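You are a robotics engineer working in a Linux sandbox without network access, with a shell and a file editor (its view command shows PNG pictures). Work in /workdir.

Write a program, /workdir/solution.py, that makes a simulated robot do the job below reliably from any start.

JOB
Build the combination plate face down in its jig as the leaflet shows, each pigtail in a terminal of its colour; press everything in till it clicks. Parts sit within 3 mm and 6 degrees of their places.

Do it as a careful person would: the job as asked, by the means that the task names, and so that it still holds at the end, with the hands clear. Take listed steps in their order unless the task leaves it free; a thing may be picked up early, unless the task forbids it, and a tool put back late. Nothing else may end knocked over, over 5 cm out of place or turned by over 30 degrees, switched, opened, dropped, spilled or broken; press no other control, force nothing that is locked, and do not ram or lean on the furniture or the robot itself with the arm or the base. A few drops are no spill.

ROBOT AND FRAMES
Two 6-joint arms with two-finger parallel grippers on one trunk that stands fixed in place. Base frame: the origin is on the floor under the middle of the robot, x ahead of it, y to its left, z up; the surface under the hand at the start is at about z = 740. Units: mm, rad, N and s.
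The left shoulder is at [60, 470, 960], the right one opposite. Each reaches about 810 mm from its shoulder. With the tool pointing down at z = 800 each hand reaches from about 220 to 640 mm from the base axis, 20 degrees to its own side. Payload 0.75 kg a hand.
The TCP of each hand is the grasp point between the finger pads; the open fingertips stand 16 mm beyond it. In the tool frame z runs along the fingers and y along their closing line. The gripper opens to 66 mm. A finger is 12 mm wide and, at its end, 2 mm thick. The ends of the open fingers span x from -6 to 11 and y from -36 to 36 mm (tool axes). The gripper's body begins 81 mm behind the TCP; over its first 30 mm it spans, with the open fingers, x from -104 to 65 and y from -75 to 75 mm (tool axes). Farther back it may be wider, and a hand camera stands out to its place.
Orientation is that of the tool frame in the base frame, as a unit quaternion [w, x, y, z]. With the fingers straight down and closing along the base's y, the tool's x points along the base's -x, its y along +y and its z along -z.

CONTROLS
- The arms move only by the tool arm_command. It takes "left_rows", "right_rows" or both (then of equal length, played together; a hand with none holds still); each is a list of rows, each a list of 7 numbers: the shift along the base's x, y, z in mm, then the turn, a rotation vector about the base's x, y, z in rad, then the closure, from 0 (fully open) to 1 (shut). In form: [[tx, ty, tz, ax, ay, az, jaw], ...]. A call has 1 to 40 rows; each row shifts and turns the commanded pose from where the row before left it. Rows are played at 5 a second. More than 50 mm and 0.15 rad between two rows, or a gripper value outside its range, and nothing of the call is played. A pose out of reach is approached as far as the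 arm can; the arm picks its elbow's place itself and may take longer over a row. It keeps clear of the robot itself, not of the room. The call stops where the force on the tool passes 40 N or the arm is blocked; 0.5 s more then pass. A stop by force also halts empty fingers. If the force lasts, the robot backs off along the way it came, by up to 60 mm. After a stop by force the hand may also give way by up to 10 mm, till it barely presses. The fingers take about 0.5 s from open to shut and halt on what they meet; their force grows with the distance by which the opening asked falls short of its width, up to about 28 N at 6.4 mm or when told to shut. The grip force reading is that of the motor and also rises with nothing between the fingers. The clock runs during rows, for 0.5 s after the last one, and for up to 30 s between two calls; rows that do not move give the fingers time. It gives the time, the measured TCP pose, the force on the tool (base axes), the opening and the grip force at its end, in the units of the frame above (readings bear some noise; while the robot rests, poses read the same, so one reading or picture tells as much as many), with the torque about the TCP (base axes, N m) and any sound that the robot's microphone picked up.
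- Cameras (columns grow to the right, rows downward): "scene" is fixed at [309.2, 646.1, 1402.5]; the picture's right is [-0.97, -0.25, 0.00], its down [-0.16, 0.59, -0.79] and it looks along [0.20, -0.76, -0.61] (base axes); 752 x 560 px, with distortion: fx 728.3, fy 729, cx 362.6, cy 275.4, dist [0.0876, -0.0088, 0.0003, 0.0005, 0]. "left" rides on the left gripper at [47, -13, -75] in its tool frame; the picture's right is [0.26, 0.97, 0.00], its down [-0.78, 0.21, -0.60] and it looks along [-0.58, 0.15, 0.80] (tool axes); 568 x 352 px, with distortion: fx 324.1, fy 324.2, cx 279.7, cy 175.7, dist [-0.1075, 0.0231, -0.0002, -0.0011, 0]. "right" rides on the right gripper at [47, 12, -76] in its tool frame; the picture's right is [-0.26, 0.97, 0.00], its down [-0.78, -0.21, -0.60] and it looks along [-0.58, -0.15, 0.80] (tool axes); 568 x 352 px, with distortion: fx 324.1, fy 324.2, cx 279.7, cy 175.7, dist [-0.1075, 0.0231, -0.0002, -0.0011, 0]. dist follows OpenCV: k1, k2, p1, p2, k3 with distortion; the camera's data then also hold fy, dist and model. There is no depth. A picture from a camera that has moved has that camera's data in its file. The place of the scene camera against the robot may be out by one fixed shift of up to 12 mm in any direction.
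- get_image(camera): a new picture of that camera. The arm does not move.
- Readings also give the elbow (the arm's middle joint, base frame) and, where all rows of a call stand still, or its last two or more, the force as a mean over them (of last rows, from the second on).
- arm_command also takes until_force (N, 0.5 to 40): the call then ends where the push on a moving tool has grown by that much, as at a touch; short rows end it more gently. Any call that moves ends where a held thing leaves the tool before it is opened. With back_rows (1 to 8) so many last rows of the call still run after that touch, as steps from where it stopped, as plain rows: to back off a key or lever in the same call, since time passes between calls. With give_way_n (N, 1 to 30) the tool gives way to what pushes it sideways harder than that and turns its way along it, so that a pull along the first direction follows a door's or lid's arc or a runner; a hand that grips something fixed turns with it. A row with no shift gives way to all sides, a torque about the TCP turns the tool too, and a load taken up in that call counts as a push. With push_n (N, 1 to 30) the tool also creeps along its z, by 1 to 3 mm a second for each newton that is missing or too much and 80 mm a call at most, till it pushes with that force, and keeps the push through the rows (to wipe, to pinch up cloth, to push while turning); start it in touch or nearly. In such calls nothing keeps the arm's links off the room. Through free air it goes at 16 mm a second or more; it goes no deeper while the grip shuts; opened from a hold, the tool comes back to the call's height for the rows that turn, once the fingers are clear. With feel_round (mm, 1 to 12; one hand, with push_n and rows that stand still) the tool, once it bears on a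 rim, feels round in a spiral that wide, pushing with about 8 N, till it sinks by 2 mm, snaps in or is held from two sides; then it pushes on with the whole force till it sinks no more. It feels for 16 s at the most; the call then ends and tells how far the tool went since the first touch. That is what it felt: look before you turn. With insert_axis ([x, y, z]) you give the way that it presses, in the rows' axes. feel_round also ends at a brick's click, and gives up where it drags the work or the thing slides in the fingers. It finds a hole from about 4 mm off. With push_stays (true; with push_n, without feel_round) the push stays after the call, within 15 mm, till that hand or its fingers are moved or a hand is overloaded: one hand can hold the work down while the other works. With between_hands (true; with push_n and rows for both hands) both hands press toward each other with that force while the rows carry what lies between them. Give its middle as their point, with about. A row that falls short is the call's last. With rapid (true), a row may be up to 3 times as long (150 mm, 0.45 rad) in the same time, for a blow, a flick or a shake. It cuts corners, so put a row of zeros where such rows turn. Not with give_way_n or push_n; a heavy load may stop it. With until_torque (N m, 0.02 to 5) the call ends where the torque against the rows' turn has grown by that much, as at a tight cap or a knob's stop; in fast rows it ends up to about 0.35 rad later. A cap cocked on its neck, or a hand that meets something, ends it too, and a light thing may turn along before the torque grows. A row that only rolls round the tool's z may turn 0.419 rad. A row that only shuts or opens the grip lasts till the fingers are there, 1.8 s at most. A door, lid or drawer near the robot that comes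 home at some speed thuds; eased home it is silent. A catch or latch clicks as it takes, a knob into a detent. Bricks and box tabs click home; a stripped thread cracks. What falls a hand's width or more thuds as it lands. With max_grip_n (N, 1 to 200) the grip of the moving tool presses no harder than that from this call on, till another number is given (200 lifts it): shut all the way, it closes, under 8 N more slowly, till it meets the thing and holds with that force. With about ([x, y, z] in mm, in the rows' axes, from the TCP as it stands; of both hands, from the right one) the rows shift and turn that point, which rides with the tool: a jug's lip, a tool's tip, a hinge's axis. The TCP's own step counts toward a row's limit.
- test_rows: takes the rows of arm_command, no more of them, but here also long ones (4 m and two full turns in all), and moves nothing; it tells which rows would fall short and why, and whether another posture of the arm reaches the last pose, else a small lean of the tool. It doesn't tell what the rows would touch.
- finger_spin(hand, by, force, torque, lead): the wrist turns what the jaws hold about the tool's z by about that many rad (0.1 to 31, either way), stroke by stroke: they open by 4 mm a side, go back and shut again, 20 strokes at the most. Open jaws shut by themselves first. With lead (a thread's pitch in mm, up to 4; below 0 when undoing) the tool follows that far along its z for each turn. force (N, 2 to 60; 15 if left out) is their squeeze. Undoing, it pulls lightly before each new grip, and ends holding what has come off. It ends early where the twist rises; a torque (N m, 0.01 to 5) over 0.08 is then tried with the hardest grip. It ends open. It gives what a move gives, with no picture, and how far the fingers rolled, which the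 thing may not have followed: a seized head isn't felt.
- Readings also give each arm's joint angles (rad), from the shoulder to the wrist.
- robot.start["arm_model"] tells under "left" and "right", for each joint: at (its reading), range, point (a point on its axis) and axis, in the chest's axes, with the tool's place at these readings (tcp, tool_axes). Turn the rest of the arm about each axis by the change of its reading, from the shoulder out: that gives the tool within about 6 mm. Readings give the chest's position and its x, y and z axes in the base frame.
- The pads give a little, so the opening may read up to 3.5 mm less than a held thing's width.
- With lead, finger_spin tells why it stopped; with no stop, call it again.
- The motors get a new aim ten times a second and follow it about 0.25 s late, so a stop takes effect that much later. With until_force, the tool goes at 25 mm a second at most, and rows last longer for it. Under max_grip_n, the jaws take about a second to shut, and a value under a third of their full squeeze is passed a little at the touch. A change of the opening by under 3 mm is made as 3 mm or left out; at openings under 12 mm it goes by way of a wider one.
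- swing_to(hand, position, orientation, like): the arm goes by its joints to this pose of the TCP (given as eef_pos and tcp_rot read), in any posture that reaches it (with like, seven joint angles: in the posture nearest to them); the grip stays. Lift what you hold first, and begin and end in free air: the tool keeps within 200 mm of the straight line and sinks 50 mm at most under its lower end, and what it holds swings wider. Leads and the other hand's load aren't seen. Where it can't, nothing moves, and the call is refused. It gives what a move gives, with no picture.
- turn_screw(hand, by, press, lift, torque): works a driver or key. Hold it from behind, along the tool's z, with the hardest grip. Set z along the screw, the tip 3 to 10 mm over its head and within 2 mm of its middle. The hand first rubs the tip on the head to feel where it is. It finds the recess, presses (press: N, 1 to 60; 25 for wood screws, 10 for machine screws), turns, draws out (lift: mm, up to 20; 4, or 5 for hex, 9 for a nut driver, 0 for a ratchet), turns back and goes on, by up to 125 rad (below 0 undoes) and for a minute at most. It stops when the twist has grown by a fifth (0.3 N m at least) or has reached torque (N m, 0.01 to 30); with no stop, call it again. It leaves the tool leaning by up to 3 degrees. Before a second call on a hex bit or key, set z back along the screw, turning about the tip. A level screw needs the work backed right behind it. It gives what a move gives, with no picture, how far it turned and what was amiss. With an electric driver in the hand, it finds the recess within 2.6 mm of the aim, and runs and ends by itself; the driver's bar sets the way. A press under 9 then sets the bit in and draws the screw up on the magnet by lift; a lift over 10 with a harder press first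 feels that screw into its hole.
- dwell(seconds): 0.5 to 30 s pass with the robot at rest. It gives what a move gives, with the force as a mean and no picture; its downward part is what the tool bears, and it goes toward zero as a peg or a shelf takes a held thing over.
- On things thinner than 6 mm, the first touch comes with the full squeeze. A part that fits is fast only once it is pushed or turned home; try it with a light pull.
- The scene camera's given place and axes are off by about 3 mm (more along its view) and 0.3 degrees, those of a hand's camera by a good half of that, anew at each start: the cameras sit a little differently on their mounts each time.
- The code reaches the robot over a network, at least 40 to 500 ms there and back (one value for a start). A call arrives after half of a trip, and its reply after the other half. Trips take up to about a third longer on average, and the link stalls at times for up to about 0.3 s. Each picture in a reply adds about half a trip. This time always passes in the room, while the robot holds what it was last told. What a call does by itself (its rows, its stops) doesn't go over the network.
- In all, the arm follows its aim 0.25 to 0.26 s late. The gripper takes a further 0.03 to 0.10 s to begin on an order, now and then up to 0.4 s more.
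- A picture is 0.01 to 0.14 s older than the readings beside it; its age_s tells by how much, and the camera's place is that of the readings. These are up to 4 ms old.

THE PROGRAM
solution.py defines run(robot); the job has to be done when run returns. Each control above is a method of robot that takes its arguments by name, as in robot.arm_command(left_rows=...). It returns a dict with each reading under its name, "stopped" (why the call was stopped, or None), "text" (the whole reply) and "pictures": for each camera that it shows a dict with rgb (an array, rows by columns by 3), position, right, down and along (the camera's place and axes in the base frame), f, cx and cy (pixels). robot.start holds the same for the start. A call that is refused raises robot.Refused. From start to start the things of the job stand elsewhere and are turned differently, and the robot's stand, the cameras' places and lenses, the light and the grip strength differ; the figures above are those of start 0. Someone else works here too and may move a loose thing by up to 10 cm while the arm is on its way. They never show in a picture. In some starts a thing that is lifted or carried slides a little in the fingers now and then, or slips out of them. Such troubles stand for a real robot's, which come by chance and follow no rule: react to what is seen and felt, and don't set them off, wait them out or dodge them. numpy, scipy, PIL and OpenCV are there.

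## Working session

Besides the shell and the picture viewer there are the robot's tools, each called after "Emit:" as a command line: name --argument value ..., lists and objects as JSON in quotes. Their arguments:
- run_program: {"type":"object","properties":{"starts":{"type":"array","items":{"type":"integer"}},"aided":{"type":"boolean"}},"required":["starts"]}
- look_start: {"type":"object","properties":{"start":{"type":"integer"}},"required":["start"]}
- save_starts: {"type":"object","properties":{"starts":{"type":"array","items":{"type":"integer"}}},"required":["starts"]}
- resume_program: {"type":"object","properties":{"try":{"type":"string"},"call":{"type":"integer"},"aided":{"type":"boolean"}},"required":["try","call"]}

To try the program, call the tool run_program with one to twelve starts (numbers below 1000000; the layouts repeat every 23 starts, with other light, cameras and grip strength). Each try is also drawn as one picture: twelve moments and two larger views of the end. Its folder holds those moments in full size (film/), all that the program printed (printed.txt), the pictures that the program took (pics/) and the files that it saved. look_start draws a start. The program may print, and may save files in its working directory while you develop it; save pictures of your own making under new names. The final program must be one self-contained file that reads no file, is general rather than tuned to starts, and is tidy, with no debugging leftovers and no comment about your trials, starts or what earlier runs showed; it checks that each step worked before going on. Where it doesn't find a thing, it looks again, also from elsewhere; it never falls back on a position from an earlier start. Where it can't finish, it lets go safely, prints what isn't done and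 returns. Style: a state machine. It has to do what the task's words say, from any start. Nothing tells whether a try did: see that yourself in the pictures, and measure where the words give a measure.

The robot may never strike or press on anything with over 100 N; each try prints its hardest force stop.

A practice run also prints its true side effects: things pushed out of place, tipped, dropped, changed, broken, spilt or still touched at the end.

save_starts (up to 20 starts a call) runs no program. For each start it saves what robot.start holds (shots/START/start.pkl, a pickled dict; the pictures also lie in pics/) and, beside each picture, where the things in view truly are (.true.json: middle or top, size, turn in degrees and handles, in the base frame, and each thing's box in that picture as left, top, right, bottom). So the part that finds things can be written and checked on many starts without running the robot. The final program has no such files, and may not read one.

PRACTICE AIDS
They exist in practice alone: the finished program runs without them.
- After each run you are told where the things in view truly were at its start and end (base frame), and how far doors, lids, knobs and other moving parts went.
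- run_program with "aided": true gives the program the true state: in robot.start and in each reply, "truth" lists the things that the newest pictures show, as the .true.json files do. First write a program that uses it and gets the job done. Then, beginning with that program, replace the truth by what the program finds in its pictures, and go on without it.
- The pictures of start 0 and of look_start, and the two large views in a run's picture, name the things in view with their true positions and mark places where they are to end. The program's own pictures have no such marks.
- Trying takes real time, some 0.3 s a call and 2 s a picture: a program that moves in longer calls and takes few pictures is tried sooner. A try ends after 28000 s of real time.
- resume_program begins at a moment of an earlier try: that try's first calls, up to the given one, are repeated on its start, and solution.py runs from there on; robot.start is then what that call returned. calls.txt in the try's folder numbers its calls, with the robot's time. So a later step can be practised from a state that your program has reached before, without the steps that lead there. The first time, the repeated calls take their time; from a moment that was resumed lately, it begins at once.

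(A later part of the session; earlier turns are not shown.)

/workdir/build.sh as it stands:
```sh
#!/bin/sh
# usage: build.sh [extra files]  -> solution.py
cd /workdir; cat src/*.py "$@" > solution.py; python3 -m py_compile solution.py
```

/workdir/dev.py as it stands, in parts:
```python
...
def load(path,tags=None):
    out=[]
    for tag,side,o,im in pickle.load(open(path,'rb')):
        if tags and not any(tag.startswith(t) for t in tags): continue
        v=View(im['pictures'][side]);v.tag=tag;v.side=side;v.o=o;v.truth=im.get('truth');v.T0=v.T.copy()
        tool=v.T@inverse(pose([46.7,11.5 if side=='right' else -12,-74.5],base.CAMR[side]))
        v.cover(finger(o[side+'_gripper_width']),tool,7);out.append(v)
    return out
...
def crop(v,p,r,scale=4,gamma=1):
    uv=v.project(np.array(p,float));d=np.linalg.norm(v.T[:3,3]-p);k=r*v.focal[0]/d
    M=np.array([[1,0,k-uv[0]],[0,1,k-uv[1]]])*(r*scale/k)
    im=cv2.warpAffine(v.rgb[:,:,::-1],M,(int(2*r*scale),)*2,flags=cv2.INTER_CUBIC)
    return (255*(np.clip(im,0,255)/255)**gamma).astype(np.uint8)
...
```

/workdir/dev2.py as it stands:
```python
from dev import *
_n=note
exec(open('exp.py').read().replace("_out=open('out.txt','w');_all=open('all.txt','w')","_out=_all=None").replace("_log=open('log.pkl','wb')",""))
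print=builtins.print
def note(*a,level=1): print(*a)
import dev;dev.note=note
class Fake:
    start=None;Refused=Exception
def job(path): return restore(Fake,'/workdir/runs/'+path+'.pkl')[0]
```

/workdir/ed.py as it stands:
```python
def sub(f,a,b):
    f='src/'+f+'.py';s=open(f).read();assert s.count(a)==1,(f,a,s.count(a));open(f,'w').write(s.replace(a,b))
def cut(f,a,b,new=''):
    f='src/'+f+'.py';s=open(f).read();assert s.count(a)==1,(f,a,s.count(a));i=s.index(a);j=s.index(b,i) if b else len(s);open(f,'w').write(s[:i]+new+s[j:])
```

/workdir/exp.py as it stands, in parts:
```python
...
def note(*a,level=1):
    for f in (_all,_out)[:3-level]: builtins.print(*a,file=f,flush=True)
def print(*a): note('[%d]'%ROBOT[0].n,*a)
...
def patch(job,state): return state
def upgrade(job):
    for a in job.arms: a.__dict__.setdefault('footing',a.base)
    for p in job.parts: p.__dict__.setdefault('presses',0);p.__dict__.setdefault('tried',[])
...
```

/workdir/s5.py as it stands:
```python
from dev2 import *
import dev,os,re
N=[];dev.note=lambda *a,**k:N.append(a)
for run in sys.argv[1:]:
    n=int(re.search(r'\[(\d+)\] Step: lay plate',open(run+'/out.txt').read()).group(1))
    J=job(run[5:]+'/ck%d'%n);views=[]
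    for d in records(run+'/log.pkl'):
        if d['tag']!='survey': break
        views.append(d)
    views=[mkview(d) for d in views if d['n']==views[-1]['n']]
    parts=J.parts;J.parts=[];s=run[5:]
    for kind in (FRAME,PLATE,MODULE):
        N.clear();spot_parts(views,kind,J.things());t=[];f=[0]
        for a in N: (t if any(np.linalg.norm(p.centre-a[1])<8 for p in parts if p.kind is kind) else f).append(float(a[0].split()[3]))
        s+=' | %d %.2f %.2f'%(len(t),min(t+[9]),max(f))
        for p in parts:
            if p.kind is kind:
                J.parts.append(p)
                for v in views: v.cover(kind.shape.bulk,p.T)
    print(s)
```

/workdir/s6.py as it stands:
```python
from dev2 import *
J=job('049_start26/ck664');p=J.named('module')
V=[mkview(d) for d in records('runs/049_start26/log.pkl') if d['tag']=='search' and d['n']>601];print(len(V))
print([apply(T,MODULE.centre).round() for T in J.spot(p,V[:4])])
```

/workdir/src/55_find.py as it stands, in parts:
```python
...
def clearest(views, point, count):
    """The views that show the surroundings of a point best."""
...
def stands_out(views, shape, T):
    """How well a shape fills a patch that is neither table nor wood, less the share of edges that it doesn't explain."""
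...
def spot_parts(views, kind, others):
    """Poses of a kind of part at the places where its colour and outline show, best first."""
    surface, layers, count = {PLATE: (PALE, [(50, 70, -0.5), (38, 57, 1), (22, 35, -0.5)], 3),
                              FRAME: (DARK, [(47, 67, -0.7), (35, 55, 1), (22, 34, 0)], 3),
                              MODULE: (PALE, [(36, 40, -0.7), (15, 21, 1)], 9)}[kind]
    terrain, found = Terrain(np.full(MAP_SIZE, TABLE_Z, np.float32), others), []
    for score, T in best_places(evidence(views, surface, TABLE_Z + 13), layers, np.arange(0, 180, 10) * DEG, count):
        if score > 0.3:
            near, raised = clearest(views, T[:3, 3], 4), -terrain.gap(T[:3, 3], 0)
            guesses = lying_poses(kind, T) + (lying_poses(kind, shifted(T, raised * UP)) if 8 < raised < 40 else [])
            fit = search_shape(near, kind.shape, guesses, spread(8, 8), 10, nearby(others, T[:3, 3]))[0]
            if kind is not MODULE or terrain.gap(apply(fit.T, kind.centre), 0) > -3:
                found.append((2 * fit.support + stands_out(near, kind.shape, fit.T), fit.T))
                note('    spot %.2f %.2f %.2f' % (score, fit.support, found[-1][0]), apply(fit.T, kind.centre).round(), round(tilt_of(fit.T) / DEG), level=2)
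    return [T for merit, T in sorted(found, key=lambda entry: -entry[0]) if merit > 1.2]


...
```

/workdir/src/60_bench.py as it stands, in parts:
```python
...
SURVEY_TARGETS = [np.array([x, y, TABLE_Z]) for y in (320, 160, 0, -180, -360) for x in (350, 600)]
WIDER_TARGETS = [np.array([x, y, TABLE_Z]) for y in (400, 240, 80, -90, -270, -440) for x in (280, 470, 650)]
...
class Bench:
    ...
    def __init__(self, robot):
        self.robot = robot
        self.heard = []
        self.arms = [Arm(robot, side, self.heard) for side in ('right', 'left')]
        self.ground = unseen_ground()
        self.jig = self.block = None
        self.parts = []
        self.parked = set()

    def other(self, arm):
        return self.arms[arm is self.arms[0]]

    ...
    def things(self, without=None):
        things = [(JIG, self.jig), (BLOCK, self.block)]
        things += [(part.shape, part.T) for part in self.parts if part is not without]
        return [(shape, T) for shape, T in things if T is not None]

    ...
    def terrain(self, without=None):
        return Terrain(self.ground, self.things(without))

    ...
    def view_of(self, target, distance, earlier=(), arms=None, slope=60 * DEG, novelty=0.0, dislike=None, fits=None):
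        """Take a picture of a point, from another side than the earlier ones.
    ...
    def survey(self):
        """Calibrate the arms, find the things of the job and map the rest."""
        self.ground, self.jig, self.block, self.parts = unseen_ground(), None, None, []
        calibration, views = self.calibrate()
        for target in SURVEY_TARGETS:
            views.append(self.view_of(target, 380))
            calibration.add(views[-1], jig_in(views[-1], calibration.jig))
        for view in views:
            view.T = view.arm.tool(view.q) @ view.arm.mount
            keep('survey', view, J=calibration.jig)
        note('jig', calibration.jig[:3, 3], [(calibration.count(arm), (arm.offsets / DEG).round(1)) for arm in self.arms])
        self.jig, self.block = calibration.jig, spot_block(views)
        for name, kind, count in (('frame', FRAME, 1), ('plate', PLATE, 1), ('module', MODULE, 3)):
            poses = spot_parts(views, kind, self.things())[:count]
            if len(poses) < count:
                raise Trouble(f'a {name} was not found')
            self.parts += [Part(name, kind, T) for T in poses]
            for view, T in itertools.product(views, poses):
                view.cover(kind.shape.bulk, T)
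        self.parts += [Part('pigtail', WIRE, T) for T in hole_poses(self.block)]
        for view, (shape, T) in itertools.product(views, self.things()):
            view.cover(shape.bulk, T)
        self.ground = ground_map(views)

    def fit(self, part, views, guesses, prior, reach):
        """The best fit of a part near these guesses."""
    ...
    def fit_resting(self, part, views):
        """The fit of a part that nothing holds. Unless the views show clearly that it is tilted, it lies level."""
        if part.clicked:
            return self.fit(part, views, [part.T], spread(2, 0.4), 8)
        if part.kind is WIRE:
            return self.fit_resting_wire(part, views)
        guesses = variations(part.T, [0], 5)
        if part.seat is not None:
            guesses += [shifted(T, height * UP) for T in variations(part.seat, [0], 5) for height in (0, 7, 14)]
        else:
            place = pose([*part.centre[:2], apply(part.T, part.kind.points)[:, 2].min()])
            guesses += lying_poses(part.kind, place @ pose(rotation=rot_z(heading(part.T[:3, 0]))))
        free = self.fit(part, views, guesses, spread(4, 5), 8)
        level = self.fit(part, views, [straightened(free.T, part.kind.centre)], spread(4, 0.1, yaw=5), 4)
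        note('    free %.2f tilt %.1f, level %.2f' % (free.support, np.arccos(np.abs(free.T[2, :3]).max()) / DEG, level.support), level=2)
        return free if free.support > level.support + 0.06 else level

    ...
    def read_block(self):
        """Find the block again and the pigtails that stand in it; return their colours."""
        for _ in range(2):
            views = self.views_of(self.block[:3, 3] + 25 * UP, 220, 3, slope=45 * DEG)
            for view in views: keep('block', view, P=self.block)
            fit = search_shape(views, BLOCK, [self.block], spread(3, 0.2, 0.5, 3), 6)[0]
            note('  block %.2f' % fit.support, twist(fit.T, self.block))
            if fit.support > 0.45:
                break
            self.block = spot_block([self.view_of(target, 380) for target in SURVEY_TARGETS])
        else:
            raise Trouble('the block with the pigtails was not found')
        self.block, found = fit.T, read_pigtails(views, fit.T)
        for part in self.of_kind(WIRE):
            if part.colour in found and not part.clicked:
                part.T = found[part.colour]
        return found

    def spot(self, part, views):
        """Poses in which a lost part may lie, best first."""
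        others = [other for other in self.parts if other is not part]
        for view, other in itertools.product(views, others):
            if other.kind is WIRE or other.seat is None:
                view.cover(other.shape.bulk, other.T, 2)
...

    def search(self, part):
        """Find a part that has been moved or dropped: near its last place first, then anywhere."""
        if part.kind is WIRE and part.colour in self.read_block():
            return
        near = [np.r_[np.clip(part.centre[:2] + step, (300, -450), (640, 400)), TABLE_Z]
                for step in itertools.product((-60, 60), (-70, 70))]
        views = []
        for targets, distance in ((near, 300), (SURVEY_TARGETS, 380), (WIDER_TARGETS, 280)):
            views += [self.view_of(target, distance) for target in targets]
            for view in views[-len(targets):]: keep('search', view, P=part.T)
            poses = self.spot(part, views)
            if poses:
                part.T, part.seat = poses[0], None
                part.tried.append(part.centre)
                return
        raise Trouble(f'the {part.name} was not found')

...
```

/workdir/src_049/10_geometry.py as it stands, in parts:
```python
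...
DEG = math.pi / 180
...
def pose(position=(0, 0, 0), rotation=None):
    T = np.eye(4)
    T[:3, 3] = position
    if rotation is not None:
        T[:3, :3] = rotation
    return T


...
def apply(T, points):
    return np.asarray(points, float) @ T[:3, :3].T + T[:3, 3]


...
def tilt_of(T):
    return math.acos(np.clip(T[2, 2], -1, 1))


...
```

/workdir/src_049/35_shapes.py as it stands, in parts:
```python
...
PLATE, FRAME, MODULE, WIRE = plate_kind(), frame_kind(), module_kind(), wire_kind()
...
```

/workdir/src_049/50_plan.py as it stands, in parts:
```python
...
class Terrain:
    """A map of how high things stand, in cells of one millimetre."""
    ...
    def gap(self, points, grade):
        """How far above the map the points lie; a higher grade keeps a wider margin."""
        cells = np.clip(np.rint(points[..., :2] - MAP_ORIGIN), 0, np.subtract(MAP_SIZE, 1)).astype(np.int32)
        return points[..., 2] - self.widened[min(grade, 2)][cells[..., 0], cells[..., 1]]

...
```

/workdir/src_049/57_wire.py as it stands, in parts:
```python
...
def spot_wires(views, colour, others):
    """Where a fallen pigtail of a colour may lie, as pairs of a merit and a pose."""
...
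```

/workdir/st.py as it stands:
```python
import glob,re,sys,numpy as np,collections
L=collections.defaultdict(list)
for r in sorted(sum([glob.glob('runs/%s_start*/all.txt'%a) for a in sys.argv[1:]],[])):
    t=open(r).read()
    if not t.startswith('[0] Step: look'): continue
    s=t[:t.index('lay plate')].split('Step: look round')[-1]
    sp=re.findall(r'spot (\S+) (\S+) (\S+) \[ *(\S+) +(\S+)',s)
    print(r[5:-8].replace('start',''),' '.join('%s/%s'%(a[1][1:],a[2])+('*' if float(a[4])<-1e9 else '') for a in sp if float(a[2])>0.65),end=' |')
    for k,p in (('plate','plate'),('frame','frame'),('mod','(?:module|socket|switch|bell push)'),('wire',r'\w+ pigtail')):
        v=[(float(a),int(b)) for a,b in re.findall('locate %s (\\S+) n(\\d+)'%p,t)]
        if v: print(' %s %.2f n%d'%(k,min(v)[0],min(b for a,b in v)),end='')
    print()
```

```bash
cd /workdir && cat > q.py <<'E'
from ed import *
sub('55_find','"""Poses of a kind of part at the places where its colour and outline show, best first."""','"""Where the colour and outline of a kind of part show, as pairs of a merit and a pose."""')
sub('55_find',"    return [T for merit, T in sorted(found, key=lambda entry: -entry[0]) if merit > 1.2]\n",'''    return found


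def best_first(found, least=1.2):
    """Of pairs of a merit and a pose, the poses that are good enough."""
    return [T for merit, T in sorted(found, key=lambda entry: -entry[0]) if merit > least]
''')
sub('55_find',"            if kind is not MODULE or terrain.gap(apply(fit.T, kind.centre), 0) > -3:","            if fit.count > 80 and (kind is not MODULE or terrain.gap(apply(fit.T, kind.centre), 0) > -3):")
sub('60_bench',"spot_parts(views, kind, self.things())[:count]","best_first(spot_parts(views, kind, self.things()))[:count]")
cut('60_bench','''        if part.kind is WIRE:
            found = [(merit / (1''','    def search(','''
        def times(T, places, distance):
            return sum(np.linalg.norm(apply(T, part.kind.centre) - place) < distance for place in places)

        if part.kind is WIRE:
            found = spot_wires(views, part.colour, self.things(part))
            return best_first([(merit / (1 + times(T, part.tried, 30)), T) for merit, T in found], 26 - 0.6 * len(views))
        found, ground = spot_parts(views, part.kind, self.things(part)), Terrain(self.ground, [])
        alike = [other.centre for other in others if other.kind is part.kind]
        return best_first([(merit * 0.85 ** times(T, part.tried, 15), T) for merit, T in found
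                           if not times(T, alike, 15) and ground.gap(apply(T, part.kind.centre), 0) > -38])

''')
sub('60_bench','''        for target in SURVEY_TARGETS:
            views.append(self.view_of(target, 380))
''','''        self.surveys += 1
        for target in SURVEY_TARGETS if self.surveys % 2 else WIDER_TARGETS:
            views.append(self.view_of(target, 380 if self.surveys % 2 else 290))
''')
sub('60_bench','''        self.parked = set()
''','''        self.parked = set()
        self.surveys = 0
''')
E
python3 q.py; ./build.sh exp.py; python3 s6.py | tail -1; grep -h -B1 TRUTH runs/049*/out.txt | grep -v "^--" | cut -c1-105 | paste - - | sed 's/  */ /g' | cut -c1-190
```

```text
[array([341., -76., 750.]), array([ 687., -168.,  771.]), array([719., 112., 759.])]
 take miss 0.6 left -1.2 [-1.1 -1.8 -1.2 | -0.7 0.4 0.0]	 TRUTH 365 cream switch module [1, -3, 0] t90
 (1113 arm_command: / snap)	 TRUTH 1113 yellow pigtail [-2, 1, 0] t0
[138] Step: lay frame	 TRUTH 141 black module frame [1, 27, -3] t8
 TRUTH 142 black module frame [1, 33, -7] t4	 take miss 0.4 left 0.4 [-0.2 -0.4 0.4 | 0.2 -0.3 0.2]
 TRUTH 358 white socket module [1, 3, 0] t90	 take miss 0.5 left 0.5 [-0.2 -1.5 0.5 | -0.2 0.2 -0.3]
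 TRUTH 460 cream switch module [13, 3, 1] t90	 take miss 0.3 left -1.1 [-1.1 -0.4 -1.1 | -0.3 0.2 0.1]
 TRUTH 450 white socket module [-8, -1, 0] t89	 take miss 0.9 left -0.5 [-1.1 0.3 -0.4 | -0.6 -0.2 -1.8]
 TRUTH 964 grey bell push module [1, 3, 0] t90	 pressed 10 Fz 9 [3.5 1.2 0. ] ['snap']
 TRUTH 1116 white socket module [0, 0, 3] t1	 TRUTH 1117 white socket module [1, 1, -3] t0
 enter miss 0.5 [0.4 0.3 18.8 | -0.0 -0.3 0.0]	 TRUTH 1493 green pigtail [-3, -1, -1] t0
 take miss 0.3 left -0.2 [-1.6 -0.9 -0.2 | -0.3 0.4 -0.1]	 TRUTH 161 white face plate [-2, 3, -1] t0
 take miss 0.3 left -0.8 [0.7 1.1 -0.8 | 0.2 0.0 -0.2]	 TRUTH 214 black module frame [-9, 0, 0] t12
 (1023 arm_command: / snap)	 TRUTH 1023 cream switch module [0, 0, -3] t0
 pressed 13 Fz 10 [4.7 1.9 1.6 0.2] ['snap']	 TRUTH 1080 blue pigtail [1, 3, 0] t0
 (334 arm_command: / snap)	 TRUTH 334 white socket module [0, -1, -3] t0
 take miss 0.5 left -1.2 [-0.4 -0.3 -1.2 | -0.0 -0.1 -0.1]	 TRUTH 397 cream switch module [-2, -1, 2] t4
 width 45.2 of 40	 TRUTH 398 cream switch module [-1, 0, -2] t0
 held 0.92 n34 [-1.0 -0.2 0.1 | 0.1 0.6 0.1] dist 220 face 0.96	 TRUTH 1037 brown pigtail [-3, -1, -1] t0
 take miss 0.3 left 0.5 [-0.4 -0.5 0.6 | 0.1 0.3 -0.1]	 TRUTH 180 black module frame [-6, -6, 1] t7
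 move right cost 6.5 width 40 own 0.0 lean [40, 50] True [ 336. -142. 740.]	 TRUTH 292 cream switch module [-9, 53, 0] t90
 pressed 13 Fz 14 [ 4.2 2.3 0.6 -0.9] ['snap']	 TRUTH 1100 blue pigtail [3, 0, -1] t0
 take miss 0.7 left -1.0 [-1.6 -1.4 -0.9 | -0.5 0.4 -0.5]	 TRUTH 737 cream switch module [-3, -2, 0] t0
 take miss 0.3 left -2.7 [0.0 -1.4 -2.8 | -0.5 -0.1 0.3]	 TRUTH 804 grey bell push module [-1, -3, -1] t0
 enter miss 0.3 [0.2 -0.3 13.5 | 0.1 0.0 -0.2]	 TRUTH 1276 brown pigtail [1, 3, -1] t0
```

```bash
cd /workdir && cat >> s6.py <<'E'
G=Terrain(J.ground,[]);P=[np.array([687,-168,771.]),np.array([719,112,759.])];print([G.gap(c,0) for c in P])
cv2.imwrite('o.png',np.hstack([crop(v,c,70,1.2,0.9) for c in P for v in clearest(V,c,2)]))
E
python3 s6.py | tail -1
```

```text
[np.float64(31.0), np.float64(-26.0)]
```

View /workdir/o.png

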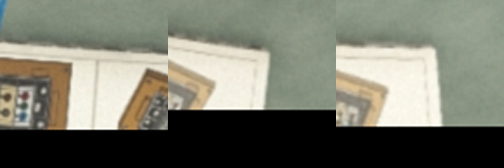

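```bash
cd /workdir && python3 - <<'E'
import pickle,numpy as np
D=pickle.load(open('sa.pkl','rb'))+pickle.load(open('sb.pkl','rb'))
print(np.sort([d['count'] for d in D if d['true']])[:8].round())
from ed import *
sub('55_find','''            if fit.count > 80 and (kind is not MODULE or terrain.gap(apply(fit.T, kind.centre), 0) > -3):
                found.append((2 * fit.support + stands_out(near, kind.shape, fit.T), fit.T))
                note('    spot %.2f %.2f %.2f' % (score, fit.support, found[-1][0]), apply(fit.T, kind.centre).round(), round(tilt_of(fit.T) / DEG), level=2)''','''            if kind is not MODULE or terrain.gap(apply(fit.T, kind.centre), 0) > -3:
                found.append((2 * fit.support * min(fit.count / 250, 1) + stands_out(near, kind.shape, fit.T), fit.T))
                note('    spot %.2f %.2f %.2f' % (score, fit.support, found[-1][0]), apply(fit.T, kind.centre).round(), round(tilt_of(fit.T) / DEG), round(fit.count), level=2)''')
sub('60_bench','''        found, ground = spot_parts(views, part.kind, self.things(part)), Terrain(self.ground, [])
''','''        found = spot_parts(views, part.kind, self.things(part))
''')
sub('60_bench''','''for merit, T in found
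                           if not times(T, alike, 15) and ground.gap(apply(T, part.kind.centre), 0) > -38])''','''for merit, T in found if not times(T, alike, 15)])''')
E
python3 s6.py | head -9
```

```text
[328. 331. 331. 355. 359. 364. 372. 372.]
4
    spot 1.55 0.60 1.89 [341. -76. 750.] 90 477
    spot 1.10 0.48 0.59 [ 435. -385.  765.] 174 162
    spot 1.08 0.56 -0.21 [ 683. -216.  773.] 85 87
    spot 0.95 0.50 -0.01 [701. -87. 764.] 7 136
    spot 0.93 0.46 0.75 [719. 112. 759.] 83 123
    spot 0.93 0.64 0.67 [ 687. -168.  771.] 89 88
    spot 0.92 0.28 -0.11 [ 677. -120.  749.] 93 105
[array([341., -76., 750.])]
```

```bash
cd /workdir && ./build.sh exp.py && sed -i "s/^def upgrade(job):/def upgrade(job):\n    job.__dict__.setdefault('surveys',1)/" exp.py && ./build.sh exp.py
python3 dry.py 2>&1 | tail -3
```

```text
(no output)
```

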